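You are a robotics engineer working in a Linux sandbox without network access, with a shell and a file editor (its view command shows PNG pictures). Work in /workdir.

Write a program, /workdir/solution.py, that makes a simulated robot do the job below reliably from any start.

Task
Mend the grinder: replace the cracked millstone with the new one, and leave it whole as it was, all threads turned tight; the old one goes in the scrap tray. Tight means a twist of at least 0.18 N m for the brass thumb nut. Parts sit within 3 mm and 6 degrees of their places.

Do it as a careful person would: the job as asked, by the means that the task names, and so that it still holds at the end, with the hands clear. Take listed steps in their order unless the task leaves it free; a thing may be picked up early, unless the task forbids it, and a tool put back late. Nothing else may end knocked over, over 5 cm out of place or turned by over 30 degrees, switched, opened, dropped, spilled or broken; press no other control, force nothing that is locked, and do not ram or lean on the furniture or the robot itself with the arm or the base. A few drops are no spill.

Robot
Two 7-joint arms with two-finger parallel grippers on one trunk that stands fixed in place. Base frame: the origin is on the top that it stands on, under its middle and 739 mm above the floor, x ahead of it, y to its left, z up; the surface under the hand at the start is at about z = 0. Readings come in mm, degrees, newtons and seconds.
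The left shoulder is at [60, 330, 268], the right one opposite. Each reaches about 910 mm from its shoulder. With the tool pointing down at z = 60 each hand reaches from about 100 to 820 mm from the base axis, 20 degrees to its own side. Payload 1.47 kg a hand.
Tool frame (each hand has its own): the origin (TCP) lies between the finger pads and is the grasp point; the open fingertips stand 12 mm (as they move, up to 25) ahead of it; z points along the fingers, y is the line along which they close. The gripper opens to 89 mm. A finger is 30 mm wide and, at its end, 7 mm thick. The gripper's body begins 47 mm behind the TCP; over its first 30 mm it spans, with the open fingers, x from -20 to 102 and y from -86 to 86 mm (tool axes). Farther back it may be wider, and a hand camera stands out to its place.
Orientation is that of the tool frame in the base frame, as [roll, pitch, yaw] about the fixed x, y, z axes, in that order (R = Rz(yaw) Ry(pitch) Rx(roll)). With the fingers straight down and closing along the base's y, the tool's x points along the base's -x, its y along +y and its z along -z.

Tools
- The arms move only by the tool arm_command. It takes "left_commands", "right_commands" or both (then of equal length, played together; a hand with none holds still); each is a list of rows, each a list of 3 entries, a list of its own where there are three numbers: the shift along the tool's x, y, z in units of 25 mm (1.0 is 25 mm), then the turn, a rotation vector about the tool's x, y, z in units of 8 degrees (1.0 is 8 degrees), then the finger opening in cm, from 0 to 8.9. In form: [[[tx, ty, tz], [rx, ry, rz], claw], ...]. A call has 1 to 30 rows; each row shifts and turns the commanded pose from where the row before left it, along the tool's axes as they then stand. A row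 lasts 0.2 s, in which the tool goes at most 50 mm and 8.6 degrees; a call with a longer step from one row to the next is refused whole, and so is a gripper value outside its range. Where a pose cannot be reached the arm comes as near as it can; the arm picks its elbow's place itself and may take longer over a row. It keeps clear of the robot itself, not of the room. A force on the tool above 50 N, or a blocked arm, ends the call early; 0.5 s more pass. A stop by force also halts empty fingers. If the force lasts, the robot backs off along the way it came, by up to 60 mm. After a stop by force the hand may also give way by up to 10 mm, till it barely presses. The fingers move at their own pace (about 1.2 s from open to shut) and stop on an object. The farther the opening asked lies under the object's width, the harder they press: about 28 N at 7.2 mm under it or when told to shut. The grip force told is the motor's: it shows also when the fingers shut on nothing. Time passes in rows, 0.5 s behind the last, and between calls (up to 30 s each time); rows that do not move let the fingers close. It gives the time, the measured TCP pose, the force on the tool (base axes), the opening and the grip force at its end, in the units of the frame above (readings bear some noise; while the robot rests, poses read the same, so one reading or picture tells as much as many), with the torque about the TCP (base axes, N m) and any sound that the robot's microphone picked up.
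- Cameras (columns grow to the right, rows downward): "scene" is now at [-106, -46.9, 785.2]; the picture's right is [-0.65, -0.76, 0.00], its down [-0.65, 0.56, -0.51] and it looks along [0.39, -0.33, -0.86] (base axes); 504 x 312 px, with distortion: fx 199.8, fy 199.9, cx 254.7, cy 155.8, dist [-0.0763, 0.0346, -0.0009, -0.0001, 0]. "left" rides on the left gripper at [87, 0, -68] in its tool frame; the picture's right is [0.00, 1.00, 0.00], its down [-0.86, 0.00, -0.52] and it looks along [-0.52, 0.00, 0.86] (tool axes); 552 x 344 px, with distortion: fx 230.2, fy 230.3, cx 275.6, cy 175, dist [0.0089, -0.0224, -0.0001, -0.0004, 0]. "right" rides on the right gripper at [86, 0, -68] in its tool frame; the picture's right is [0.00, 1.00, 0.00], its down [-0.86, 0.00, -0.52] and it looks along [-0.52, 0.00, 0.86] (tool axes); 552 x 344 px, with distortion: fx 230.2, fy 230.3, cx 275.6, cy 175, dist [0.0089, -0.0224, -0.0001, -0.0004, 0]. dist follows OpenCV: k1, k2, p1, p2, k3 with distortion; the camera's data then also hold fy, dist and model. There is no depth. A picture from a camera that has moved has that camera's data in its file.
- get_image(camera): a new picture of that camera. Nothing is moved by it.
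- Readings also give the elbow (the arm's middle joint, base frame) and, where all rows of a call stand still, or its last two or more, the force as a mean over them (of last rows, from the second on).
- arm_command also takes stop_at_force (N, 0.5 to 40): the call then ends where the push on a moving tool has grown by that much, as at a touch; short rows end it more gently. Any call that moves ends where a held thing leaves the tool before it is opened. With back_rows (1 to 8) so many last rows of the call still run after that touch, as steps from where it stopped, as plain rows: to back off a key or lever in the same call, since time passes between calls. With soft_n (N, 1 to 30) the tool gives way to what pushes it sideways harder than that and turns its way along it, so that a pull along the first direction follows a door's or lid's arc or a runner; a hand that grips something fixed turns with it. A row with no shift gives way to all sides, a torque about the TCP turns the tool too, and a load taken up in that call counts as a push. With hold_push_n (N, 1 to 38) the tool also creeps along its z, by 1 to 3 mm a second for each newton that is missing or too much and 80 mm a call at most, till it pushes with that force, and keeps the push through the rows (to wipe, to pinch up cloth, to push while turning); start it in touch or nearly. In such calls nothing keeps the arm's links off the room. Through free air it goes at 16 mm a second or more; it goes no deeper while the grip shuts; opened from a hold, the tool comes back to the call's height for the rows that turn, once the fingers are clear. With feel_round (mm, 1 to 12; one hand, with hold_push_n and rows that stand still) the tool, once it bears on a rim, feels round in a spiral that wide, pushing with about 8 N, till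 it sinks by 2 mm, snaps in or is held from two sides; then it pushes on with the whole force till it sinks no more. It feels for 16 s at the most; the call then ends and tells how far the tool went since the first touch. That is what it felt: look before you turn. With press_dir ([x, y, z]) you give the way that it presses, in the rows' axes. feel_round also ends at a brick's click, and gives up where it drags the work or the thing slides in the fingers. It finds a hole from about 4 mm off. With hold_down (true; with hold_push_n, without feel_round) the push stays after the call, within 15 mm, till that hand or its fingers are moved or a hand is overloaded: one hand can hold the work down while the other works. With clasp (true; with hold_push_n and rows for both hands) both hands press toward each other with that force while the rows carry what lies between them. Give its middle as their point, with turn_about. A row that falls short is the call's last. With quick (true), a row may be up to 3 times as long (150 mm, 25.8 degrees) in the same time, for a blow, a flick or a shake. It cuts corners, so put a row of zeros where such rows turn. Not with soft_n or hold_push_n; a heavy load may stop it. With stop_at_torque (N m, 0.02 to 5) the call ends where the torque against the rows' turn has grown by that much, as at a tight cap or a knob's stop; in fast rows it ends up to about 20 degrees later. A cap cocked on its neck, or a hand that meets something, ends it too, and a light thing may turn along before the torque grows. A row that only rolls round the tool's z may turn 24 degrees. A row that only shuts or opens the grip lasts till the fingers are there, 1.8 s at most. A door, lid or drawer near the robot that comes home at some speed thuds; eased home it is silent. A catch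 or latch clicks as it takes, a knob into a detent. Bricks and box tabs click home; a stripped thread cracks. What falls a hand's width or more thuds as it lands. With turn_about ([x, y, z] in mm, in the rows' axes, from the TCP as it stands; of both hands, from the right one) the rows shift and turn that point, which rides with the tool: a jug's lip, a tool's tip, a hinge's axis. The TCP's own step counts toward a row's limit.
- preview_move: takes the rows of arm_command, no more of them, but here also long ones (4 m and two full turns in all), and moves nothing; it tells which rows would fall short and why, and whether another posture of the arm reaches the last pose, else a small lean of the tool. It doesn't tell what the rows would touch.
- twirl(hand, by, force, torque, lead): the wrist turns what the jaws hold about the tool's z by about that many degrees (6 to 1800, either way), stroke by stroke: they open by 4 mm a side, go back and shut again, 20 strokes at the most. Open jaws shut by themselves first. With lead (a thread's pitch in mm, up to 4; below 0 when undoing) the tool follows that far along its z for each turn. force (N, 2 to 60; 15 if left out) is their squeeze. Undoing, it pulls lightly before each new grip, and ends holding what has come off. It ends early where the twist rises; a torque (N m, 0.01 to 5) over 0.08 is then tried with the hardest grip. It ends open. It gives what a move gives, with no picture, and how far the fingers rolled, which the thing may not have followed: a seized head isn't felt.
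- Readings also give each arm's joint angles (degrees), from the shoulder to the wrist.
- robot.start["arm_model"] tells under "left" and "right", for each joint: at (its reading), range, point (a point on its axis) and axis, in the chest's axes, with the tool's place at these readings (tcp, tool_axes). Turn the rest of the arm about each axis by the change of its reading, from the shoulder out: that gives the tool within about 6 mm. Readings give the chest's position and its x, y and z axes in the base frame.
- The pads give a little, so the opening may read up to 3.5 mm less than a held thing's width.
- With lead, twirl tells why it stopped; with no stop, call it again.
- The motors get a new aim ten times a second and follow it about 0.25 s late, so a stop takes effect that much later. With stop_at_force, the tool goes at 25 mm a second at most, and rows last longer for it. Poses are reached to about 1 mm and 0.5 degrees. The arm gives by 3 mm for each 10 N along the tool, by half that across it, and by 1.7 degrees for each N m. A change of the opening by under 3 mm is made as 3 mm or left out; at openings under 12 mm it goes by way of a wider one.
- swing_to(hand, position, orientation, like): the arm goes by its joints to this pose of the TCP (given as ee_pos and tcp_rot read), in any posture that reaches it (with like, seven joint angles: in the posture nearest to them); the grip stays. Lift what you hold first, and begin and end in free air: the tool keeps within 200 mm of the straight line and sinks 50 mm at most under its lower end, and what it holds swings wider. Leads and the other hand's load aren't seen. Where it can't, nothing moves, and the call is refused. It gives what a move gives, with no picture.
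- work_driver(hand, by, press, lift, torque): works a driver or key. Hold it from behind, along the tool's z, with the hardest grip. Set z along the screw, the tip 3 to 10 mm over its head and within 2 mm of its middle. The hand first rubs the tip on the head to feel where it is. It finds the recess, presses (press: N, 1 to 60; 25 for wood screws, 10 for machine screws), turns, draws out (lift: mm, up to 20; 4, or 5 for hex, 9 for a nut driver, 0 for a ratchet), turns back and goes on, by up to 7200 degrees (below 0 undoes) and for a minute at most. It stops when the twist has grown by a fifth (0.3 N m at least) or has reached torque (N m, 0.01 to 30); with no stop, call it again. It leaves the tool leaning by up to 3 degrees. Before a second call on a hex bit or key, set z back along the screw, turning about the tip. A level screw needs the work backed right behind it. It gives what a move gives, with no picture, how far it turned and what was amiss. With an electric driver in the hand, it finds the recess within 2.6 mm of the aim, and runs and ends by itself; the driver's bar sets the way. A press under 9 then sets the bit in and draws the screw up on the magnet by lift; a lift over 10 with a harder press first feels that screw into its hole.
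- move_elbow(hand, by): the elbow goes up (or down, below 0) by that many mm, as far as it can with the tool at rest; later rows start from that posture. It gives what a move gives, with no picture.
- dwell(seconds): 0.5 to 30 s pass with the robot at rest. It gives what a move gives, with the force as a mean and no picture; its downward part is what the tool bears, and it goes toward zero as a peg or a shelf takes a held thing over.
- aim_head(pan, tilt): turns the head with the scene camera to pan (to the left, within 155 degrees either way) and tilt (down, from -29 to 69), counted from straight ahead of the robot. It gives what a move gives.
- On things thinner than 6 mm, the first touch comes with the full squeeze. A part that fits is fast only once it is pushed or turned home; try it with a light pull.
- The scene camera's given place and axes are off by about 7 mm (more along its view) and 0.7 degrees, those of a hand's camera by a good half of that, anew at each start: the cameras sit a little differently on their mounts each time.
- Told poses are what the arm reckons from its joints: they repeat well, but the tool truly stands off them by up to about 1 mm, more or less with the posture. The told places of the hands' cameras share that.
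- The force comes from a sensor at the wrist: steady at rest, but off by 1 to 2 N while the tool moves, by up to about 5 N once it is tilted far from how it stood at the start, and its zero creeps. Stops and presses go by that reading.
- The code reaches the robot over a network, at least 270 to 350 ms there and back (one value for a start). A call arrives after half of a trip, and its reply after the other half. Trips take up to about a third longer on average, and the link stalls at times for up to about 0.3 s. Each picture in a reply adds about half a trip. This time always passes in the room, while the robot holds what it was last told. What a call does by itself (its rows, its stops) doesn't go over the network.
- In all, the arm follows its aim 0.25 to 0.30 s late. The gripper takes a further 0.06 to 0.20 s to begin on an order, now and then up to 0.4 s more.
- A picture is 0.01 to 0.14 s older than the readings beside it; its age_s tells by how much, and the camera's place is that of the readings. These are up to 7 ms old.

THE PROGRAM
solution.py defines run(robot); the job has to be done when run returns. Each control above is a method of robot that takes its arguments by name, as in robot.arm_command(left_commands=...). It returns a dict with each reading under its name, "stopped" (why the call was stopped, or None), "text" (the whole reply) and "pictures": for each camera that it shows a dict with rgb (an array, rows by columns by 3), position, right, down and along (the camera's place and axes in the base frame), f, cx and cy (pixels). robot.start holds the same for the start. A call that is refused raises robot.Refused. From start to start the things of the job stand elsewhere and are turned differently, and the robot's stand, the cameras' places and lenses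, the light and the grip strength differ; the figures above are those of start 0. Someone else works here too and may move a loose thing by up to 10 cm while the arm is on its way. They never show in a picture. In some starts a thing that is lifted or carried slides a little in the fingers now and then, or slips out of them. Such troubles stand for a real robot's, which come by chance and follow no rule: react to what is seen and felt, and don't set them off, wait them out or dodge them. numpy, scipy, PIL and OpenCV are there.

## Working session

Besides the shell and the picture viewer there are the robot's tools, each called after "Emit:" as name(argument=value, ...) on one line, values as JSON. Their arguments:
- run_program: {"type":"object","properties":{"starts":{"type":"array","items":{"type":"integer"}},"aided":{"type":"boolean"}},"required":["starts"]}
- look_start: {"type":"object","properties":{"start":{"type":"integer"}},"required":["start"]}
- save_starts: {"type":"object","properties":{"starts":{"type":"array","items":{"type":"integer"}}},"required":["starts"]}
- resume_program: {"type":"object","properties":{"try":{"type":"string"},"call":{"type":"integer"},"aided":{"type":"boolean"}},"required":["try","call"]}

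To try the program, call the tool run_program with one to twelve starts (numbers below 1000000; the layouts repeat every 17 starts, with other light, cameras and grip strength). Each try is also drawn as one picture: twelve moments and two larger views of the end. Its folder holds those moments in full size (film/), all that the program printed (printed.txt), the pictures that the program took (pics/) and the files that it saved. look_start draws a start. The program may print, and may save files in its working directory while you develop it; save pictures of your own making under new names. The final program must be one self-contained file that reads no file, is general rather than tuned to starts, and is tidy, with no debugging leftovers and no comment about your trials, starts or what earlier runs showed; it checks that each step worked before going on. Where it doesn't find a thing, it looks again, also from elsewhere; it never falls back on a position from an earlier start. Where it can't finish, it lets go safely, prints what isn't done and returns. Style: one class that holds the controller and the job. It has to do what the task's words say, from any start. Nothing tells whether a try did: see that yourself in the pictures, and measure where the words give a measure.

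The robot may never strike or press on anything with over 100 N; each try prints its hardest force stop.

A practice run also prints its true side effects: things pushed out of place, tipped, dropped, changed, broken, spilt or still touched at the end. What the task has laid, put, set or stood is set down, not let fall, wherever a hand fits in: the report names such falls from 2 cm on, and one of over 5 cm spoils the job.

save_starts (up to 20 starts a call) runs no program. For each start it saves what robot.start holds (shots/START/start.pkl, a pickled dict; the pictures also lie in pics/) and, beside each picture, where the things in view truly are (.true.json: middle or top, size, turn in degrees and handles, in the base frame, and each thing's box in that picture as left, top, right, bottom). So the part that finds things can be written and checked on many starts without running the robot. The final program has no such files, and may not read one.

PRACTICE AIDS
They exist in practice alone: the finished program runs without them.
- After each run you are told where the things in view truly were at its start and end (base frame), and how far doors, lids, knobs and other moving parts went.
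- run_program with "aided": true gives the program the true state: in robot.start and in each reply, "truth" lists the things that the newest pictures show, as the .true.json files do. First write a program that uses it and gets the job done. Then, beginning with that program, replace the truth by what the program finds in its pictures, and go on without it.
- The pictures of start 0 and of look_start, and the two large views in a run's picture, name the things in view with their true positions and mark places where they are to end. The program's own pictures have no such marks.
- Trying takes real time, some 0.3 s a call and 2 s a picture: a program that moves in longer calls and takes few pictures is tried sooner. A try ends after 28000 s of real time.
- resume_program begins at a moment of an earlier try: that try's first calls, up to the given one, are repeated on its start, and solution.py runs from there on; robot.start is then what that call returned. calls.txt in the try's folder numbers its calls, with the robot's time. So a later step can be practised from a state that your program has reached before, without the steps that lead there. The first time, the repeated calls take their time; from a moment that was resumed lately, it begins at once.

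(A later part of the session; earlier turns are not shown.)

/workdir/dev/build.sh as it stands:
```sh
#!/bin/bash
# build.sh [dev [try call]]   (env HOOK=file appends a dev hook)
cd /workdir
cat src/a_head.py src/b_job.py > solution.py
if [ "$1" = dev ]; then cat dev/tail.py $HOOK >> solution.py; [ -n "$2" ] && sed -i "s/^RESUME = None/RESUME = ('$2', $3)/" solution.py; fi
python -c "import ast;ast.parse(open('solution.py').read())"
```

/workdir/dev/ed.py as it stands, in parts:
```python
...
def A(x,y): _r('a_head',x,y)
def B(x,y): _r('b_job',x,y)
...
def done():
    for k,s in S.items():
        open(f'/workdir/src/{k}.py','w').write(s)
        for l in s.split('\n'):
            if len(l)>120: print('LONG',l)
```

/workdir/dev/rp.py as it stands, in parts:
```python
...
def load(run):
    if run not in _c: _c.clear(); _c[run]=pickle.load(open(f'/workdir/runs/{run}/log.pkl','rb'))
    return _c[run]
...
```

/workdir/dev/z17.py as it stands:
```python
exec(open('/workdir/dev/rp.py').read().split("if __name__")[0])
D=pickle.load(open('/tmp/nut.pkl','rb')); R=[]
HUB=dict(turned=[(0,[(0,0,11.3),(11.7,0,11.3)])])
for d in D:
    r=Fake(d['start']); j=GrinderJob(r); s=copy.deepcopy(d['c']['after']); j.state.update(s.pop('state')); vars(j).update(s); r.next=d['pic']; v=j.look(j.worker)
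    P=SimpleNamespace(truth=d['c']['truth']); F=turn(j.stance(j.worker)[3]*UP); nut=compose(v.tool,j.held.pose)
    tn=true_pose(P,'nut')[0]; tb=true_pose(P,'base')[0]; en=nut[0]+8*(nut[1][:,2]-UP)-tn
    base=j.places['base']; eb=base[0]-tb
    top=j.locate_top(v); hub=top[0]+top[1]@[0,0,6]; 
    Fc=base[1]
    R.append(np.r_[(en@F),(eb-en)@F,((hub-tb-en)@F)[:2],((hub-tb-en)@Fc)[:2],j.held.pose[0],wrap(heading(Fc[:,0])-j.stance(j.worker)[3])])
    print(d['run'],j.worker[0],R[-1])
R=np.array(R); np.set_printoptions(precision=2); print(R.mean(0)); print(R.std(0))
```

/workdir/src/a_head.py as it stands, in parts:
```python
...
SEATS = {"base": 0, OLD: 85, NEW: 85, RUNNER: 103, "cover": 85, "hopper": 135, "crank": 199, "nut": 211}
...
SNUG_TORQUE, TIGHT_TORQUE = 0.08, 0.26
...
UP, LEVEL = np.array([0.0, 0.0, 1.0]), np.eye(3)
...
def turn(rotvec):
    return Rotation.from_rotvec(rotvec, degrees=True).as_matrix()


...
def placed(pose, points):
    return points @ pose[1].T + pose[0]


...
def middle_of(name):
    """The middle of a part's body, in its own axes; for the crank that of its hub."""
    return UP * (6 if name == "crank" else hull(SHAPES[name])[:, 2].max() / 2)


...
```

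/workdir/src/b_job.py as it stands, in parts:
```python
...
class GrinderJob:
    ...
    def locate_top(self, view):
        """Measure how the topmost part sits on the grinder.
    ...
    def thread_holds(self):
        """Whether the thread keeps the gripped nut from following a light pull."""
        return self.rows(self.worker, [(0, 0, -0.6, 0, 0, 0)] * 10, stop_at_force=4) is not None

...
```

```bash
cd /workdir && cat dev/tail.py && cat dev/ed.py
```

```text
# ---------------------------------------------------------------- DEV ONLY
import pickle, traceback, time, copy
np.set_printoptions(precision=1, suppress=True, linewidth=220)
RESUME = None


class Proxy:
    def __init__(s, robot, replay=None):
        s.r = robot; s.Refused = robot.Refused; s.start = replay[0][2] if replay else robot.start
        s.log = [('start', {}, s.start)]; s.replay = replay or []; s.f = open('log.txt', 'w'); s.depth = 0
        s.truth = {}; s.ctx = []; s.pics = 0; s.note(s.start); s.t = 0

    def note(s, rep):
        for x in rep.get('truth', []) or []: s.truth[x['name']] = x

    def w(s, *a):
        print('  ' * s.depth + ' '.join(str(x) for x in a), file=s.f, flush=True)

    def __getattr__(s, name):
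        def f(**kw):
            n = len(s.log)
            if n < len(s.replay):
                nm, k0, rep = s.replay[n]
                assert nm == name, (n, nm, name)
                if isinstance(rep, str):
                    s.log.append((name, kw, rep)); raise s.Refused(rep)
            else:
                try: rep = getattr(s.r, name)(**kw)
                except s.Refused as e:
                    s.log.append((name, kw, str(e))); s.w(f'#{n}', name, 'REFUSED', e); raise
            s.log.append((name, kw, rep)); s.note(rep)
            h = kw.get('hand') or ('left' if 'left_commands' in kw else 'right')
            if name == 'get_image': s.w(f'#{n} pic', kw['camera']); return rep
            s.t = rep['time_s']
            opts = {k: (len(v) if k.endswith('commands') else v) for k, v in kw.items() if k not in ('hand', 'position', 'orientation', 'like')}
            R = Rotation.from_euler('xyz', rep[h + '_tcp_rot'], degrees=True).as_matrix()
            yl = np.array([wrap(heading(R[:, 1]) + 90), np.degrees(np.arctan2(-R[2, 0], -R[2, 2])), np.degrees(np.arcsin(R[2, 1]))])
            s.w(f'#{n} {s.t:.0f}s', name.replace('arm_command', 'cmd'), h[0], ' '.join(f'{k.replace("left_commands", "n").replace("right_commands", "n")}={v}' for k, v in opts.items()), np.array(rep[h + '_ee_pos']), yl,
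                'F', np.array(rep[h + '_ft_force']), 'Tz', rep[h + '_ft_torque'][2], 'op', rep[h + '_opening'], 'STOP ' + rep['stopped'][:(60 if name == 'arm_command' else 300)] if rep['stopped'] else '')
            extra = [l for l in rep['text'].split('\n') if l and not l.startswith(('left_', 'right_', 'chest', 'head', 'time_s', 'truth', 'stopped', 'Stopped'))]
            if extra and (name != 'arm_command' or 'sound' in ' '.join(extra) or 'feel_round' in kw): s.w('    ', ' | '.join(extra)[:400])
            return rep
        return f


TRUE = dict(base='grinder base', tray='scrap', nut='brass thumb nut')


def true_pose(P, name):
    t = P.truth.get(TRUE.get(name, name)) or next((v for k, v in P.truth.items() if name in k), None)
    if not t: return None
    if name == 'tray': return np.r_[t['top'][:2], 0], t['yaw'], 0
    return np.array(t['centre']) - [0, 0, t['size'][2] / 2], t['yaw'], t.get('tilt')


def versus(P, name, pose, job, hand=None):
    t = true_pose(P, name)
    text = f'{name} at {pose[0]} yaw {heading(pose[1][:, 0]):.1f} tilt {tilt_of(pose):.1f}'
    if t is None: return text
    centre = pose[0] + pose[1] @ [37.5, 0, 20] - 20 * UP if name == 'crank' else pose[0]
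    if name not in ('base', 'tray', 'crank'):
        half = middle_of(name)[2]; centre = pose[0] + half * (pose[1][:, 2] - UP)
    d = (centre - t[0]) @ turn(job.stance(hand or job.busy)[3] * UP)
    return text + f' ERR {d} true yaw {t[1]} tilt {t[2]}'


def snapshot(job):
    d = copy.deepcopy({k: v for k, v in vars(job).items() if k not in ('robot', 'room', 'arms', 'state')})
    d['state'] = {k: v for k, v in job.state.items() if k.startswith(('left', 'right'))}
    return d


def restore(job, P):
    old = pickle.load(open(f'/workdir/runs/{RESUME[0]}/log.pkl', 'rb')); L = old['log']
    P.ctx = [c for c in old['ctx'] if c['call'] <= RESUME[1]]; keep = list(P.ctx)
    n0 = [e[0] for e in L].index('get_image')
    for n in range(1, n0): job.state.update(L[n][2])
    P.log = L[:n0]; views = [job.look(L[n][1]['camera']) for n in range(n0, n0 + 3)]
    job.places = [c for c in keep if c['fn'] == 'find'][2]['after']['places']; job.map_room(views)
    d = copy.deepcopy(keep[-1]['after']); job.state.update(d.pop('state')); vars(job).update(d)
    for e in L[:RESUME[1] + 1]:
        if isinstance(e[2], dict): P.note(e[2]); job.state.update({k: v for k, v in e[2].items() if k != 'pictures'})
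    P.log = L[:RESUME[1] + 1]; P.ctx = keep
    job.scrapped = OLD in job.places and apart(job.places[OLD][0], job.tray_floor()) < 20
    GrinderJob.get_ready = lambda job: None


def run(robot):
    replay = None
    if RESUME: replay = pickle.load(open(f'/workdir/runs/{RESUME[0]}/log.pkl', 'rb'))['log'][:RESUME[1] + 1]
    P = Proxy(robot, replay)
    g = globals(); last = {}
    for fn in ('fit', 'search'):
        def wrapf(fn, f0):
            def f(*a, **k):
                r = f0(*a, **k); last[fn[0]] = max(round(float(r[1]), 2), last.get(fn[0], 0)); return r
            return f
        g[fn] = wrapf(fn, g[fn])
    def trace(name):
        f0 = getattr(GrinderJob, name)
        def f(self, *a, **k):
            vis = name.startswith('locate') or name in ('find', 'calibrate')
            what = 'base' if name == 'locate_base' else self.held.name if name == 'locate_load' else self.stack[-1] if name == 'locate_top' else a[0] if vis else None
            if not vis: P.w('>', name, *[x for x in a if isinstance(x, (str, int, float, list))], self.held.name if self.held else self.stack[-1] if name == 'take_off' else ''); P.depth += 1
            else: before = snapshot(self); last.clear()
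            t0 = time.process_time()
            try: r = f0(self, *a, **k)
            except Exception as e:
                if not getattr(e, 'told', 0): P.w('!!', name, repr(e), last if vis else ''); P.notes.append(f'#{len(P.log) - 1} {e}'); e.told = 1
                raise
            finally:
                if not vis: P.depth -= 1
                else: P.ctx.append(dict(fn=name, what=what, call=len(P.log) - 1, args=[x for x in a if isinstance(x, (str, int, float))], truth=dict(P.truth), before=before, after=snapshot(self)))
            if name == 'calibrate': P.w('= mount', what, self.mounts[what][0][0], round(self.mounts[what][1], 2), last)
            elif name == 'find' and not r: P.w('= find', what, 'NOT FOUND', last)
            elif vis:
                pose = compose(a[0].tool, self.held.pose) if name == 'locate_load' else r if name == 'locate_top' else self.places[what]
                P.ctx[-1]['result'] = pose
                P.w('=', name, versus(P, what, pose, self), last, f'off {self.held.pose[0]} lean {resting_lean(self.held.pose[1][:, 2]):.1f}' if name == 'locate_load' else '', f'{time.process_time() - t0:.1f}s')
            if name == 'choose_station': P.w('= station', self.worker, round(self.station_yaw))
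            if name == 'choose_grip': P.w('= grip', r.hand, r.stance, round(r.room), round(r.merit))
            return r
        setattr(GrinderJob, name, f)
    for name in dir(GrinderJob):
        if name.startswith('locate') or name in TRACED: trace(name)
    job = GrinderJob(P); t0 = time.process_time(); P.notes = []
    if RESUME: restore(job, P)
    if HOOK: HOOK(job, P)
    try: job.run()
    except Exception:
        P.w(traceback.format_exc()); print(traceback.format_exc()[-300:])
    finally:
        pickle.dump(dict(log=P.log, ctx=P.ctx), open('log.pkl', 'wb'))
        print('calls', len(P.log), 'time', P.t, 'cpu', round(time.process_time() - t0), 'tight', job.tight, '|'.join(P.notes).replace('the ', '').replace(" isn't where it was", '?').replace(' millstone', '')[:260])


HOOK = None
TRACED = 'drag find calibrate seek back_off abandon_load inspect choose_station choose_grip take_off park scrap pick put_on set_down unscrew screw_down feel_in regain leave approach'.split()
"""Tiny edit helper: from ed import *; A(old,new); B(old,new); done()"""
S={k:open(f'/workdir/src/{k}.py').read() for k in ('a_head','b_job')}
def _r(k,x,y):
    assert S[k].count(x)==1,(S[k].count(x),x); S[k]=S[k].replace(x,y)
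def A(x,y): _r('a_head',x,y)
def B(x,y): _r('b_job',x,y)
def between(k,x,y):
    s=S[k]; i=s.index(x); return s[i:s.index(y,i+1)]
def done():
    for k,s in S.items():
        open(f'/workdir/src/{k}.py','w').write(s)
        for l in s.split('\n'):
            if len(l)>120: print('LONG',l)
```

```bash
cd /workdir && export OMP_NUM_THREADS=1 OPENBLAS_NUM_THREADS=1 && ls /tmp/nut.pkl && dev/build.sh dev && python dev/z17.py 2>&1 | tail -32 | cut -c1-150
```

```text
/tmp/nut.pkl
024_start19 r [  3.5   0.4   0.   -1.2   1.1   0.6  -0.1   0.8   0.2  -0.8  -0.2   0.1  27.3 167.9]
024_start23 r [  0.6   0.8   0.1  -0.1  -0.    1.    0.1  -0.5  -0.5   0.3  -0.6  -0.1  27.7 136.4]
024_start24 r [  0.2  -0.2  -0.2  -1.4   1.7   0.5  -1.6   1.4   1.8  -1.1   0.7  -0.1  27.2 169.2]
024_start27 r [   0.3    0.3   -0.1    0.9   -1.     0.9    1.4   -0.8   -1.3    0.9   -0.9    0.    27.5 -177.4]
024_start28 l [   0.8   -1.8    0.1    0.2   -0.1    0.7    0.3   -0.6    0.3    0.6    0.    -0.    26.9 -123.2]
024_start30 l [   4.4    1.     0.3   -2.    -1.1    0.6   -2.    -0.5    1.5   -1.5   -0.1    0.    27.2 -122.7]
024_start32 r [  2.    0.3  -0.5  -0.9  -1.8   0.8  -1.7  -0.9   1.3   1.4   1.3  -0.1  28.1 160.6]
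024_start33 l [  -1.    -1.1   -0.3   -1.2    1.2    1.1   -0.5    0.6   -0.3   -0.7    0.3    0.1   27.3 -117.8]
028_start1 l [  -0.9    0.8   -0.4    0.9    1.8    1.5    1.4    1.    -1.6    0.6   -0.9    0.    26.9 -121.9]
028_start2 r [ -0.5  -0.3  -0.    0.3  -2.1   0.7   0.   -1.3  -0.3   1.3   0.5   0.1  27.7 168.8]
028_start6 r [  1.2   0.2   0.3   0.5  -0.7   0.5  -0.2  -0.4  -0.2   0.4   0.4  -0.   26.6 136.3]
028_start7 r [  1.1   0.4  -0.4  -1.   -0.6   1.4   0.1  -0.3  -0.1   0.3   0.6  -0.3  27.6 168.3]
029_start0 r [   1.2    0.     0.4   -1.8    1.2   -0.1   -0.8    1.3    0.7   -1.3    0.1    0.    26.4 -176.6]
029_start11 l [  -2.2   -0.4   -0.1    2.2   -0.5    1.8    1.6   -0.7   -0.3    1.7   -2.     0.1   27.1 -122.4]
029_start15 r [  0.8   0.4  -0.1  -1.2   0.4   1.2  -0.4  -0.3   0.2   0.4  -0.1  -0.2  27.6 161.6]
029_start5 r [ -30.2  180.5  261.7   30.  -178.9 -261.4   31.4 -179.6  -58.4  172.7    0.4   -0.1   26.3  171.2]
029_start9 r [ -0.3  -0.1  -0.1   1.6   1.5   1.2   2.    1.   -1.8  -1.3  -0.8  -0.   27.4 171.1]
030_start101 l [  -1.9   -0.3   -0.3    0.1   -0.     0.9    0.9   -0.4   -0.1    1.    -0.4   -0.1   26.7 -117.4]
030_start102 r [  -1.     0.4   -0.1    0.4   -0.6    1.2    1.8   -0.5   -1.8    0.6   -0.3   -0.    27.1 -176.4]
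030_start103 l [  -1.2    2.    -0.9    1.7   -2.2    1.9    2.1   -1.3   -0.1    2.4    0.5    0.    26.7 -123.1]
030_start104 r [  0.   -0.6  -0.1   2.8   0.4   1.3   3.3  -0.1  -3.2  -0.6  -1.3   0.1  26.9 168.1]
030_start105 r [  -0.5   -0.6    0.3   -1.4    0.4   -0.1   -0.5   -0.     0.5    0.    -0.1    0.1   26.4 -175.7]
030_start108 r [  0.7   0.1   0.2  -0.1   0.6   1.   -0.    0.3   0.2  -0.2  -0.2  -0.1  26.8 136.2]
030_start109 r [  2.4  -0.3   0.   -1.5   0.    0.7  -0.9   0.2   0.9  -0.    0.6  -0.   26.9 168.3]
030_start110 l [-1.2 -1.7 -0.   1.8  0.9  0.8  1.  -0.1  1.  -0.1 -1.9  0.  27.4  1.3]
[-0.87  7.22 10.39  1.19 -7.15 -9.56  1.55 -7.27 -2.44  7.08 -0.16 -0.03 27.1  21.23]
[  6.18  35.37  51.31   6.03  35.09  51.41   6.22  35.18  11.49  33.82   0.78   0.1    0.45 148.68]
```

```bash
cd /workdir && grep -n "twirl" runs/030_start103/log.txt | cut -c1-420; grep -n -A12 "twirl" runs/030_start103/log.txt | tail -16 | cut -c1-260
```

```text
31:    #13 51s twirl l by=-40 force=40 lead=-1.0 [205.5 120.3 239.1] [-17.3  -0.3  -0.1] F [0.  0.1 0.1] Tz 0.0 op 41.9 
533:  #353 896s twirl l by=180 force=40 torque=0.26 lead=1.0 [205.2 118.2 237.4] [-32.3  -0.   -0.1] F [ 0.  -0.4  0.3] Tz 0.02 op 41.9 STOP the twist at the wrist rose to the torque asked for
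40-    #21 66s cmd l n=1 [204.3 119.8 238.9] [-145.7    0.1    0. ] F [ 0.1 -0.1 -0.2] Tz 0.0 op 38.3 
41-    #22 68s cmd l n=1 [204.2 120.  238.9] [-145.7    0.1    0. ] F [-1.5  1.9  0.3] Tz -0.03 op 27.1 
42-    #23 71s cmd l n=10 [205.2 120.5 239.5] [34.5 -0.3 -0.2] F [2.8 4.6 3.6] Tz -0.03 op 27.1 
43-    #24 72s cmd l n=10 stop_at_force=4 [205.2 120.5 239.5] [34.4 -0.3 -0.2] F [0.4 0.3 0.4] Tz 0.03 op 27.1 STOP stopped in row 4 (left hand): the force on the tool changed 
--
533:  #353 896s twirl l by=180 force=40 torque=0.26 lead=1.0 [205.2 118.2 237.4] [-32.3  -0.   -0.1] F [ 0.  -0.4  0.3] Tz 0.02 op 41.9 STOP the twist at the wrist rose to the torque asked for
534-       stops so far: 1, the hardest at 50 N | fingers rolled: 31.0 | strokes: 2
535-  #354 897s cmd l n=1 [205.2 118.2 237.4] [-32.3  -0.   -0.1] F [ 0.  -0.2  0.2] Tz 0.02 op 46.9 
536-  #355 900s cmd l n=11 stop_at_force=12 [204.8 118.2 288.3] [-32.3  -0.   -0.1] F [ 0.  -0.3 -0.1] Tz 0.01 op 46.9 
537-  #356 pic left
538-  = locate_base base at [203.3 117.8   0.6] yaw -90.4 tilt 0.0 ERR [-1.3 -1.   0.6] true yaw -90.0 tilt 0 {'s': 0.72, 'f': 0.77}  0.3s
539-  = locate_top nut at [203.7 118.7 211.6] yaw -90.4 tilt 0.0 ERR [-1.5 -0.1  0.6] true yaw -130.0 tilt 0 {'s': 0.89, 'f': 0.91}  0.0s
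540-> leave 
541-  > back_off 
542-    #357 902s cmd l n=1 [204.8 118.1 288.2] [-32.3  -0.   -0.1] F [ 0.  -0.2  0. ] Tz 0.01 op 46.9 
543-  #358 905s cmd l n=11 [334.3 204.2 599.6] [-24.5 -30.8  -0.1] F [-0.2 -0.3  0. ] Tz 0.06 op 46.9 
```

```bash
cd /workdir && export OMP_NUM_THREADS=1 OPENBLAS_NUM_THREADS=1 && cat >> dev/z17.py <<'E'
R=R[np.abs(R[:,3])<10]
for w in (0,0.5,1):
    for s in (0,0.5,1):
        e=R[:,3:5]*(1-w)+R[:,6:8]*w; e[:,0]+=s*R[:,10]; n=np.linalg.norm(e,axis=1)
        print('W',w,s,e.mean(0),e.std(0),round(np.sqrt((n**2).mean()),2),(n>2.1).sum(),n.max().round(1))
E
python dev/z17.py 2>&1 | grep ^W
```

```text
W 0 0 [-0.01  0.01] [1.33 1.13] 1.75 8 2.8
W 0 0.5 [-0.1   0.01] [1.11 1.13] 1.59 5 3.0
W 0 1 [-0.19  0.01] [1.   1.13] 1.53 3 3.1
W 0.5 0 [ 0.15 -0.04] [1.27 0.93] 1.58 5 3.0
W 0.5 0.5 [ 0.06 -0.04] [1.05 0.93] 1.4 3 2.8
W 0.5 1 [-0.04 -0.04] [0.94 0.93] 1.32 2 3.0
W 1 0 [ 0.31 -0.09] [1.28 0.76] 1.53 5 3.3
W 1 0.5 [ 0.21 -0.09] [1.07 0.76] 1.33 3 2.7
W 1 1 [ 0.12 -0.09] [0.98 0.76] 1.25 2 2.9
```

```bash
cd /workdir && export OMP_NUM_THREADS=1 OPENBLAS_NUM_THREADS=1 && PYTHONPATH=dev python - <<'E'
from ed import *
A('''SNUG_TORQUE, TIGHT_TORQUE = 0.08, 0.26
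''','''SNUG_TORQUE, TIGHT_TORQUE = 0.08, 0.26
# Where the nut is tried in turn while its thread doesn't take: so far toward the hand's camera and aside of the aim.
NUT_SHIFTS = ((0, 0, 0), (-2, 0, 0), (2, 0, 0), (0, 0, 0), (0, 2, 0), (0, -2, 0))
''')
B('''        self.spoilt = []  # stances that didn't work
''','''        self.spoilt = []  # stances that didn't work
        self.thread_misses = 0
''')
B('''            origin = self.locate_top(view)[0] - SEATS["cover"] * UP
        return''','''            origin = self.locate_top(view)[0] - SEATS["cover"] * UP
        elif name == "nut":
            hub = placed(self.locate_top(view), middle_of("crank"))
            origin = np.r_[hub[:2], origin[2]] + turn(yaw * UP) @ NUT_SHIFTS[self.thread_misses % len(NUT_SHIFTS)]
        return''')
B('''            if not self.thread_holds():
                raise LookupError("the nut's thread didn't take")''','''            if not self.thread_holds():
                self.thread_misses += 1
                raise LookupError("the nut's thread didn't take")''')
done()
E
sed -n '/def feel_in/,/raise LookupError/p' src/b_job.py | head -3; grep -n -B22 -A3 "thread didn't take" runs/030_start104/log.txt | cut -c1-200 | head -60; dev/build.sh dev; mkdir -p bak/v3a; cp src/*.py bak/v3a/
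```

```text
    def feel_in(self, aim):
        """Let the held part down to the aim; where it stays on a ledge, try the likeliest place not yet tried."""
        name, hand = self.held.name, self.worker
388-> pick nut 
389-  > choose_grip nut 
390-  = grip right [248.4  11.6  26.8  60.    0. ] 40 22
391-  > choose_grip nut 
392-  = grip right [248.4  11.6  26.8  60.    0. ] 40 22
393-  #245 656s cmd r n=15 [248.4  12.4  97. ] [59.9 -0.  -0.1] F [ 0.8 -0.7  0.4] Tz 0.0 op 46.4 
394-  #246 pic right
395-  = locate nut at [250.1  12.1   0. ] yaw 150.7 tilt 0.0 ERR [1.  0.5 0. ] true yaw -7.0 tilt 0 {'s': 0.97, 'f': 0.69}  0.0s
396-  #247 661s cmd r n=15 stop_at_force=4.0 [250.8  11.6  27.3] [60.  -0.1 -0. ] F [ 0.7 -0.4  0.5] Tz 0.0 op 46.4 
397-  #248 pic right
398-  = locate nut at [250.2  11.2   0. ] yaw 150.7 tilt 0.0 ERR [ 0.3 -0.   0. ] true yaw -7.0 tilt 0 {'s': 1.0, 'f': 0.61}  0.0s
399-  #249 664s cmd r n=1 [250.8  11.4  27.2] [60.  -0.1 -0. ] F [ 0.9 -0.6  0.6] Tz 0.01 op 25.9 
400-  #250 667s cmd r n=14 stop_at_force=12 [250.4  11.6  97.4] [60.  -0.1 -0. ] F [ 0.7 -0.3 -0.1] Tz -0.01 op 25.9 
401-> put_on nut
402-  #251 672s cmd r n=17 [ 166.3 -156.7  288.5] [146.7  -0.1  -0.1] F [ 0.7 -0.3 -0.2] Tz 0.0 op 25.9 
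403-  #252 pic right
404-  = locate_load nut at [ 167.3 -157.5  260.9] yaw 146.5 tilt 0.7 ERR [ 0.  -0.6 -0.1] true yaw 79.0 tilt 0 {'s': 0.85, 'f': 0.54} off [-1.3  0.1 26.9] lean -0.0 0.0s
405-  = locate_base base at [ 164.8 -157.3    1.2] yaw -45.2 tilt 0.0 ERR [ 2.8 -0.2  1.2] true yaw -45.0 tilt 0 {'s': 0.76, 'f': 0.74}  0.3s
406-  > feel_in nut
407-    #253 677s cmd r n=18 stop_at_force=2 [ 163.9 -156.5  245.1] [146.6  -0.1   0. ] F [ 0.7 -0.3  0.8] Tz 0.0 op 25.9 STOP stopped in row 18 (right hand): the force on the tool change
408-  #254 680s cmd r n=9 hold_push_n=3 [ 163.9 -156.6  245. ] [-28.4  -0.2   0.3] F [ 0.9 -0.6  1.4] Tz 0.0 op 25.9 
409-  #255 683s cmd r n=10 stop_at_force=4 [ 163.7 -156.6  250.6] [-28.2  -0.2   0.2] F [ 0.6 -0.5 -0.1] Tz -0.01 op 25.9 
410:  !! put_on LookupError("the nut's thread didn't take") 
411-> back_off nut
412-  #256 684s cmd r n=2 stop_at_force=12 [ 163.4 -156.6  260.2] [-28.2  -0.3  -0.3] F [ 0.6 -0.5 -0.1] Tz -0.01 op 25.9 
413-> put_on nut
```

Emit:
run_program(starts=[310,311,315,321,306,307,308,309,318,319,320,322], aided=true)

```text
start 310: the program ran to its end; ended at 814 s after 326 calls; force stops 0; side effects: none; picture: runs/038_start310/film.png
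truly, at the start (base frame, mm): new millstone middle [424.0, -214.0, 9.0], turned 140.0 degrees; grey runner stone middle [201.0, -124.0, 112.0], turned -45.0 degrees; stone cover middle [201.0, -124.0, 116.0], turned -45.0 degrees; grinder hopper middle [201.0, -124.0, 163.0], turned -45.0 degrees; grinder crank middle [228.0, -150.0, 219.0], turned -45.0 degrees; brass thumb nut middle [201.0, -124.0, 219.0], turned -45.0 degrees; scrap top [302.0, -368.0, 4.0], turned -38.0 degrees; grinder base middle [201.0, -124.0, 109.0], turned -45.0 degrees; grinder leaflet middle [623.0, -106.0, 133.0], turned -51.0 degrees
truly, at the end (base frame, mm): new millstone middle [202.0, -124.0, 94.0], turned -134.0 degrees; stone cover middle [202.0, -123.0, 116.0], turned -42.0 degrees; grinder hopper middle [202.0, -122.0, 163.0], turned -44.0 degrees; grinder crank middle [228.0, -150.0, 219.0], turned -45.0 degrees; brass thumb nut middle [201.0, -124.0, 219.0], turned 65.0 degrees; cracked millstone middle [300.0, -367.0, 13.0], turned -111.0 degrees; scrap top [302.0, -368.0, 4.0], turned -38.0 degrees
calls 327 time 813.5 cpu 34 tight True #241 nut?

start 311: the program ran to its end; ended at 910 s after 370 calls; force stops 0; side effects: none; picture: runs/038_start311/film.png
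truly, at the start (base frame, mm): new millstone middle [128.0, -238.0, 9.0], turned -30.0 degrees; grey runner stone middle [201.0, -124.0, 112.0], turned -45.0 degrees; stone cover middle [201.0, -124.0, 116.0], turned -45.0 degrees; grinder hopper middle [201.0, -124.0, 163.0], turned -45.0 degrees; grinder crank middle [228.0, -150.0, 219.0], turned -45.0 degrees; brass thumb nut middle [201.0, -124.0, 219.0], turned -45.0 degrees; scrap top [407.0, -432.0, 4.0], turned -53.0 degrees; scrap tray middle [407.0, -432.0, 11.0], turned -53.0 degrees; grinder base middle [201.0, -124.0, 109.0], turned -45.0 degrees
truly, at the end (base frame, mm): new millstone middle [201.0, -124.0, 94.0], turned 75.0 degrees; stone cover middle [202.0, -124.0, 116.0], turned -36.0 degrees; grinder hopper middle [201.0, -124.0, 163.0], turned -43.0 degrees; grinder crank middle [228.0, -150.0, 219.0], turned -45.0 degrees; brass thumb nut middle [201.0, -124.0, 219.0], turned 63.0 degrees; cracked millstone middle [407.0, -432.0, 13.0], turned -121.0 degrees; scrap top [407.0, -432.0, 4.0], turned -53.0 degrees
calls 371 time 910.0 cpu 39 tight True #189 runner stone slipped out of fingers|#256 hopper doesn't go into its seat

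start 315: the program ran to its end; ended at 882 s after 344 calls; force stops 0; side effects: none; picture: runs/038_start315/film.png
truly, at the start (base frame, mm): new millstone middle [300.0, -195.0, 9.0], turned 137.0 degrees; grey runner stone middle [201.0, -124.0, 112.0], turned -45.0 degrees; stone cover middle [201.0, -124.0, 116.0], turned -45.0 degrees; grinder hopper middle [201.0, -124.0, 163.0], turned -45.0 degrees; grinder crank middle [228.0, -150.0, 219.0], turned -45.0 degrees; brass thumb nut middle [201.0, -124.0, 219.0], turned -45.0 degrees; scrap top [363.0, -355.0, 4.0], turned -147.0 degrees; scrap tray middle [363.0, -355.0, 11.0], turned -147.0 degrees; grinder leaflet middle [576.0, -202.0, 133.0], turned -32.0 degrees; grinder base middle [201.0, -124.0, 109.0], turned -45.0 degrees
truly, at the end (base frame, mm): new millstone middle [202.0, -122.0, 94.0], turned 166.0 degrees; stone cover middle [202.0, -123.0, 116.0], turned -49.0 degrees; grinder hopper middle [202.0, -122.0, 163.0], turned -50.0 degrees; grinder crank middle [228.0, -150.0, 219.0], turned -45.0 degrees; brass thumb nut middle [202.0, -123.0, 219.0], turned 63.0 degrees; cracked millstone middle [362.0, -355.0, 13.0], turned -101.0 degrees; scrap top [363.0, -355.0, 4.0], turned -147.0 degrees
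calls 345 time 882.0 cpu 37 tight True

start 321: the program ran to its end; ended at 824 s after 322 calls; force stops 0; side effects: none; picture: runs/038_start321/film.png
truly, at the start (base frame, mm): new millstone middle [214.0, -239.0, 9.0], turned 153.0 degrees; grey runner stone middle [166.0, -88.0, 112.0], turned -45.0 degrees; stone cover middle [166.0, -88.0, 116.0], turned -45.0 degrees; grinder hopper middle [166.0, -88.0, 163.0], turned -45.0 degrees; grinder crank middle [193.0, -115.0, 219.0], turned -45.0 degrees; brass thumb nut middle [166.0, -88.0, 219.0], turned -45.0 degrees; scrap top [392.0, -384.0, 4.0], turned -27.0 degrees; scrap tray middle [392.0, -384.0, 11.0], turned -27.0 degrees
truly, at the end (base frame, mm): new millstone middle [166.0, -87.0, 94.0], turned -141.0 degrees; stone cover middle [167.0, -87.0, 116.0], turned -37.0 degrees; grinder hopper middle [167.0, -86.0, 163.0], turned 20.0 degrees; grinder crank middle [192.0, -115.0, 219.0], turned -46.0 degrees; brass thumb nut middle [166.0, -88.0, 219.0], turned 75.0 degrees; cracked millstone middle [393.0, -385.0, 13.0], turned -132.0 degrees; scrap top [392.0, -384.0, 4.0], turned -27.0 degrees
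calls 323 time 823.4 cpu 33 tight True

start 306: the program ran to its end; ended at 847 s after 337 calls; force stops 0; side effects: none; picture: runs/038_start306/film.png
truly, at the start (base frame, mm): new millstone middle [309.0, -299.0, 9.0], turned 163.0 degrees; stone cover middle [201.0, -194.0, 116.0], turned -45.0 degrees; grinder hopper middle [201.0, -194.0, 163.0], turned -45.0 degrees; grinder crank middle [228.0, -221.0, 219.0], turned -45.0 degrees; brass thumb nut middle [201.0, -194.0, 219.0], turned -45.0 degrees; scrap top [393.0, -468.0, 4.0], turned 135.0 degrees; scrap tray middle [393.0, -468.0, 11.0], turned 135.0 degrees; grinder leaflet middle [614.0, -279.0, 133.0], turned -48.0 degrees
truly, at the end (base frame, mm): new millstone middle [202.0, -195.0, 94.0], turned -143.0 degrees; stone cover middle [203.0, -194.0, 116.0], turned -45.0 degrees; grinder hopper middle [204.0, -194.0, 163.0], turned -42.0 degrees; grinder crank middle [228.0, -220.0, 219.0], turned -45.0 degrees; brass thumb nut middle [201.0, -194.0, 219.0], turned 23.0 degrees; cracked millstone middle [392.0, -467.0, 13.0], turned -110.0 degrees; scrap top [393.0, -468.0, 4.0], turned 135.0 degrees
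calls 338 time 846.5 cpu 34 tight True

start 307: the program ran to its end; ended at 868 s after 343 calls; force stops 0; side effects: none; picture: runs/038_start307/film.png
truly, at the start (base frame, mm): new millstone middle [279.0, -9.0, 9.0], turned -13.0 degrees; grey runner stone middle [205.0, 120.0, 112.0], turned -90.0 degrees; stone cover middle [205.0, 120.0, 116.0], turned -90.0 degrees; grinder hopper middle [205.0, 120.0, 163.0], turned -90.0 degrees; grinder crank middle [205.0, 82.0, 219.0], turned -90.0 degrees; brass thumb nut middle [205.0, 120.0, 219.0], turned -90.0 degrees; scrap top [186.0, -175.0, 4.0], turned -106.0 degrees; grinder leaflet middle [545.0, -140.0, 133.0], turned -102.0 degrees; grinder base middle [205.0, 120.0, 109.0], turned -90.0 degrees
truly, at the end (base frame, mm): grey runner stone middle [206.0, 120.0, 112.0], turned -60.0 degrees; stone cover middle [206.0, 120.0, 116.0], turned -79.0 degrees; grinder hopper middle [206.0, 120.0, 163.0], turned -62.0 degrees; grinder crank middle [205.0, 83.0, 219.0], turned -90.0 degrees; brass thumb nut middle [205.0, 120.0, 219.0], turned 37.0 degrees; cracked millstone middle [187.0, -175.0, 13.0], turned -115.0 degrees; scrap top [186.0, -175.0, 4.0], turned -106.0 degrees
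calls 344 time 867.6 cpu 38 tight True #208 cover slipped out of fingers

start 308: the program ran to its end; ended at 822 s after 333 calls; force stops 0; side effects: none; picture: runs/038_start308/film.png
truly, at the start (base frame, mm): new millstone middle [276.0, -345.0, 9.0], turned -131.0 degrees; stone cover middle [166.0, -159.0, 116.0], turned -45.0 degrees; grinder hopper middle [166.0, -159.0, 163.0], turned -45.0 degrees; grinder crank middle [193.0, -186.0, 219.0], turned -45.0 degrees; brass thumb nut middle [166.0, -159.0, 219.0], turned -45.0 degrees; scrap top [357.0, -482.0, 4.0], turned -43.0 degrees
truly, at the end (base frame, mm): new millstone middle [167.0, -157.0, 94.0], turned -41.0 degrees; stone cover middle [166.0, -157.0, 116.0], turned -47.0 degrees; grinder hopper middle [167.0, -157.0, 163.0], turned -41.0 degrees; grinder crank middle [193.0, -185.0, 219.0], turned -45.0 degrees; brass thumb nut middle [166.0, -158.0, 219.0], turned 66.0 degrees; cracked millstone middle [357.0, -481.0, 13.0], turned -134.0 degrees; scrap top [357.0, -482.0, 4.0], turned -43.0 degrees
calls 334 time 821.5 cpu 36 tight True #157 tray has been moved|#168 new?

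start 309: the program ran to its end; ended at 902 s after 363 calls; force stops 0; side effects: none; picture: runs/038_start309/film.png
truly, at the start (base frame, mm): new millstone middle [375.0, -282.0, 9.0], turned -149.0 degrees; grey runner stone middle [201.0, -194.0, 112.0], turned -45.0 degrees; stone cover middle [201.0, -194.0, 116.0], turned -45.0 degrees; grinder hopper middle [201.0, -194.0, 163.0], turned -45.0 degrees; grinder crank middle [228.0, -221.0, 219.0], turned -45.0 degrees; brass thumb nut middle [201.0, -194.0, 219.0], turned -45.0 degrees; scrap top [254.0, -442.0, 4.0], turned 174.0 degrees; grinder leaflet middle [525.0, -161.0, 133.0], turned -44.0 degrees; grinder base middle [201.0, -194.0, 109.0], turned -45.0 degrees
truly, at the end (base frame, mm): new millstone middle [203.0, -193.0, 94.0], turned -46.0 degrees; stone cover middle [203.0, -194.0, 116.0], turned -48.0 degrees; grinder hopper middle [203.0, -193.0, 163.0], turned -50.0 degrees; grinder crank middle [229.0, -220.0, 219.0], turned -45.0 degrees; brass thumb nut middle [202.0, -194.0, 219.0], turned 81.0 degrees; cracked millstone middle [258.0, -443.0, 13.0], turned -88.0 degrees; scrap top [254.0, -442.0, 4.0], turned 174.0 degrees
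calls 364 time 901.7 cpu 38 tight True #237 crank slipped out of fingers

start 318: the program ran to its end; ended at 1012 s after 397 calls; force stops 0; side effects: none; picture: runs/038_start318/film.png
truly, at the start (base frame, mm): new millstone middle [147.0, 29.0, 9.0], turned 1.0 degrees; stone cover middle [155.0, 170.0, 116.0], turned -90.0 degrees; grinder hopper middle [155.0, 170.0, 163.0], turned -90.0 degrees; grinder crank middle [155.0, 132.0, 219.0], turned -90.0 degrees; brass thumb nut middle [155.0, 170.0, 219.0], turned -90.0 degrees; scrap top [8.0, -147.0, 4.0], turned -108.0 degrees; grinder leaflet middle [515.0, -77.0, 133.0], turned -91.0 degrees
truly, at the end (base frame, mm): grey runner stone middle [155.0, 169.0, 112.0], turned -63.0 degrees; stone cover middle [156.0, 168.0, 116.0], turned -90.0 degrees; grinder hopper middle [156.0, 168.0, 163.0], turned -133.0 degrees; grinder crank middle [155.0, 132.0, 219.0], turned -91.0 degrees; brass thumb nut middle [155.0, 169.0, 219.0], turned 40.0 degrees; cracked millstone middle [6.0, -148.0, 13.0], turned -53.0 degrees; scrap top [8.0, -147.0, 4.0], turned -108.0 degrees
calls 398 time 1011.4 cpu 58 tight True #218 hopper slipped out of fingers|#242 hopper slipped out of fingers|#320 nut's thread didn't take

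start 319: the program ran to its end; ended at 935 s after 372 calls; force stops 0; side effects: none; picture: runs/038_start319/film.png
truly, at the start (base frame, mm): new millstone middle [267.0, -45.0, 9.0], turned -120.0 degrees; grey runner stone middle [205.0, 120.0, 112.0], turned -90.0 degrees; stone cover middle [205.0, 120.0, 116.0], turned -90.0 degrees; grinder hopper middle [205.0, 120.0, 163.0], turned -90.0 degrees; grinder crank middle [205.0, 82.0, 219.0], turned -90.0 degrees; brass thumb nut middle [205.0, 120.0, 219.0], turned -90.0 degrees; scrap top [167.0, -194.0, 4.0], turned -70.0 degrees; grinder leaflet middle [535.0, -81.0, 133.0], turned -92.0 degrees; grinder base middle [205.0, 120.0, 109.0], turned -90.0 degrees
truly, at the end (base frame, mm): grey runner stone middle [206.0, 119.0, 112.0], turned -65.0 degrees; stone cover middle [207.0, 119.0, 116.0], turned -66.0 degrees; grinder hopper middle [207.0, 119.0, 163.0], turned -59.0 degrees; grinder crank middle [206.0, 82.0, 219.0], turned -90.0 degrees; brass thumb nut middle [206.0, 119.0, 219.0], turned -162.0 degrees; cracked millstone middle [164.0, -194.0, 13.0], turned -85.0 degrees; scrap top [167.0, -194.0, 4.0], turned -70.0 degrees
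calls 373 time 935.3 cpu 34 tight True #291 nut's thread didn't take

start 320: the program ran to its end; ended at 977 s after 386 calls; force stops 0; side effects: none; picture: runs/038_start320/film.png
truly, at the start (base frame, mm): new millstone middle [343.0, -182.0, 9.0], turned 113.0 degrees; grey runner stone middle [201.0, -124.0, 112.0], turned -45.0 degrees; stone cover middle [201.0, -124.0, 116.0], turned -45.0 degrees; grinder hopper middle [201.0, -124.0, 163.0], turned -45.0 degrees; grinder crank middle [228.0, -150.0, 219.0], turned -45.0 degrees; brass thumb nut middle [201.0, -124.0, 219.0], turned -45.0 degrees; scrap top [422.0, -416.0, 4.0], turned -21.0 degrees; grinder leaflet middle [551.0, -96.0, 133.0], turned -57.0 degrees; grinder base middle [201.0, -124.0, 109.0], turned -45.0 degrees; scrap tray middle [422.0, -416.0, 11.0], turned -21.0 degrees
truly, at the end (base frame, mm): stone cover middle [202.0, -123.0, 116.0], turned -47.0 degrees; grinder hopper middle [202.0, -123.0, 163.0], turned -147.0 degrees; grinder crank middle [228.0, -150.0, 219.0], turned -45.0 degrees; brass thumb nut middle [202.0, -124.0, 219.0], turned 65.0 degrees; cracked millstone middle [423.0, -417.0, 13.0], turned -110.0 degrees; scrap top [422.0, -416.0, 4.0], turned -21.0 degrees
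calls 387 time 977.3 cpu 50 tight True #140 runner stone slipped out of fingers|#185 new slipped out of fingers|#243 hopper slipped out of fingers

start 322: the program ran to its end; ended at 857 s after 341 calls; force stops 0; side effects: none; picture: runs/038_start322/film.png
truly, at the start (base frame, mm): new millstone middle [202.0, 16.0, 9.0], turned -159.0 degrees; grey runner stone middle [155.0, 170.0, 112.0], turned -90.0 degrees; stone cover middle [155.0, 170.0, 116.0], turned -90.0 degrees; grinder hopper middle [155.0, 170.0, 163.0], turned -90.0 degrees; grinder crank middle [155.0, 132.0, 219.0], turned -90.0 degrees; brass thumb nut middle [155.0, 170.0, 219.0], turned -90.0 degrees; scrap top [80.0, -170.0, 4.0], turned -85.0 degrees; grinder leaflet middle [500.0, -70.0, 133.0], turned -98.0 degrees; grinder base middle [155.0, 170.0, 109.0], turned -90.0 degrees
truly, at the end (base frame, mm): grey runner stone middle [158.0, 169.0, 112.0], turned -64.0 degrees; stone cover middle [158.0, 170.0, 116.0], turned -61.0 degrees; grinder hopper middle [157.0, 170.0, 163.0], turned -63.0 degrees; grinder crank middle [158.0, 132.0, 219.0], turned -90.0 degrees; brass thumb nut middle [157.0, 170.0, 219.0], turned -109.0 degrees; cracked millstone middle [79.0, -170.0, 13.0], turned -32.0 degrees; scrap top [80.0, -170.0, 4.0], turned -85.0 degrees
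calls 342 time 856.8 cpu 33 tight True #159 tray has been moved
```

```bash
cd /workdir && export OMP_NUM_THREADS=1 OPENBLAS_NUM_THREADS=1 && cat > dev/end.py <<'E'
import pickle,sys,glob,numpy as np
np.set_printoptions(precision=1,suppress=True,linewidth=200)
for d in sorted(glob.glob('/workdir/runs/'+sys.argv[1]+'*')):
    L=pickle.load(open(d+'/log.pkl','rb'))['log']; T={}; when={}
    for n,e in enumerate(L):
        if isinstance(e[2],dict):
            for x in e[2].get('truth',[]) or []: T[x['name']]=x; when[x['name']]=n
    b=np.array(T['grinder base']['centre']); out=[]
    for k in ('new millstone','grey runner stone','stone cover','grinder hopper','brass thumb nut'):
        out.append(f"{k.split()[-1][:5]} {(np.array(T[k]['centre'])-b)[:2]} t{T[k].get('tilt')} @{when[k]}")
    print(d[-8:],len(L),when['grinder base'],' '.join(out))
print(T['grinder hopper'])
E
python dev/end.py 038
```

```text
start306 338 336 mills [ 1. -1.] t0 @337 stone [1. 0.] t0 @337 cover [2. 0.] t0 @337 hoppe [3. 0.] t0 @337 nut [0. 0.] t0 @337
start307 344 342 mills [0. 0.] t0 @343 stone [1. 0.] t0 @343 cover [1. 0.] t0 @343 hoppe [1. 0.] t0 @343 nut [0. 0.] t0 @343
start308 334 332 mills [1. 1.] t0 @333 stone [0. 0.] t0 @333 cover [0. 1.] t0 @333 hoppe [1. 1.] t0 @333 nut [0. 0.] t0 @333
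start309 364 362 mills [1. 1.] t0 @363 stone [1. 0.] t0 @363 cover [1. 0.] t0 @363 hoppe [1. 1.] t0 @363 nut [0. 0.] t0 @363
start310 327 325 mills [1. 0.] t0 @326 stone [1. 1.] t0 @326 cover [1. 1.] t0 @326 hoppe [1. 2.] t0 @326 nut [0. 0.] t0 @326
start311 371 369 mills [0. 0.] t0 @370 stone [1. 1.] t0 @370 cover [1. 0.] t0 @370 hoppe [0. 0.] t0 @370 nut [0. 0.] t0 @370
start315 345 343 mills [0. 1.] t0 @344 stone [0. 0.] t0 @344 cover [0. 0.] t0 @344 hoppe [0. 1.] t0 @344 nut [0. 0.] t0 @344
start318 398 396 mills [ 1. -1.] t0 @397 stone [0. 0.] t0 @397 cover [ 1. -1.] t0 @397 hoppe [ 1. -1.] t0 @397 nut [0. 0.] t0 @397
start319 373 371 mills [0. 0.] t0 @372 stone [0. 0.] t0 @372 cover [1. 0.] t0 @372 hoppe [1. 0.] t0 @372 nut [0. 0.] t0 @372
start320 387 385 mills [ 0. -1.] t0 @386 stone [0. 0.] t0 @386 cover [0. 1.] t0 @386 hoppe [0. 1.] t0 @386 nut [0. 0.] t0 @386
start321 323 321 mills [0. 1.] t0 @322 stone [0. 1.] t0 @322 cover [1. 1.] t0 @322 hoppe [1. 2.] t0 @322 nut [0. 0.] t0 @322
start322 342 340 mills [1. 0.] t0 @341 stone [ 1. -1.] t0 @341 cover [1. 0.] t0 @341 hoppe [0. 0.] t0 @341 nut [0. 0.] t0 @341
{'name': 'grinder hopper', 'centre': [157.0, 170.0, 163.0], 'size': [58.0, 58.0, 56.0], 'yaw': -63.0, 'tilt': 0, 'foot_top_z': [135.0, 191.0]}
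```

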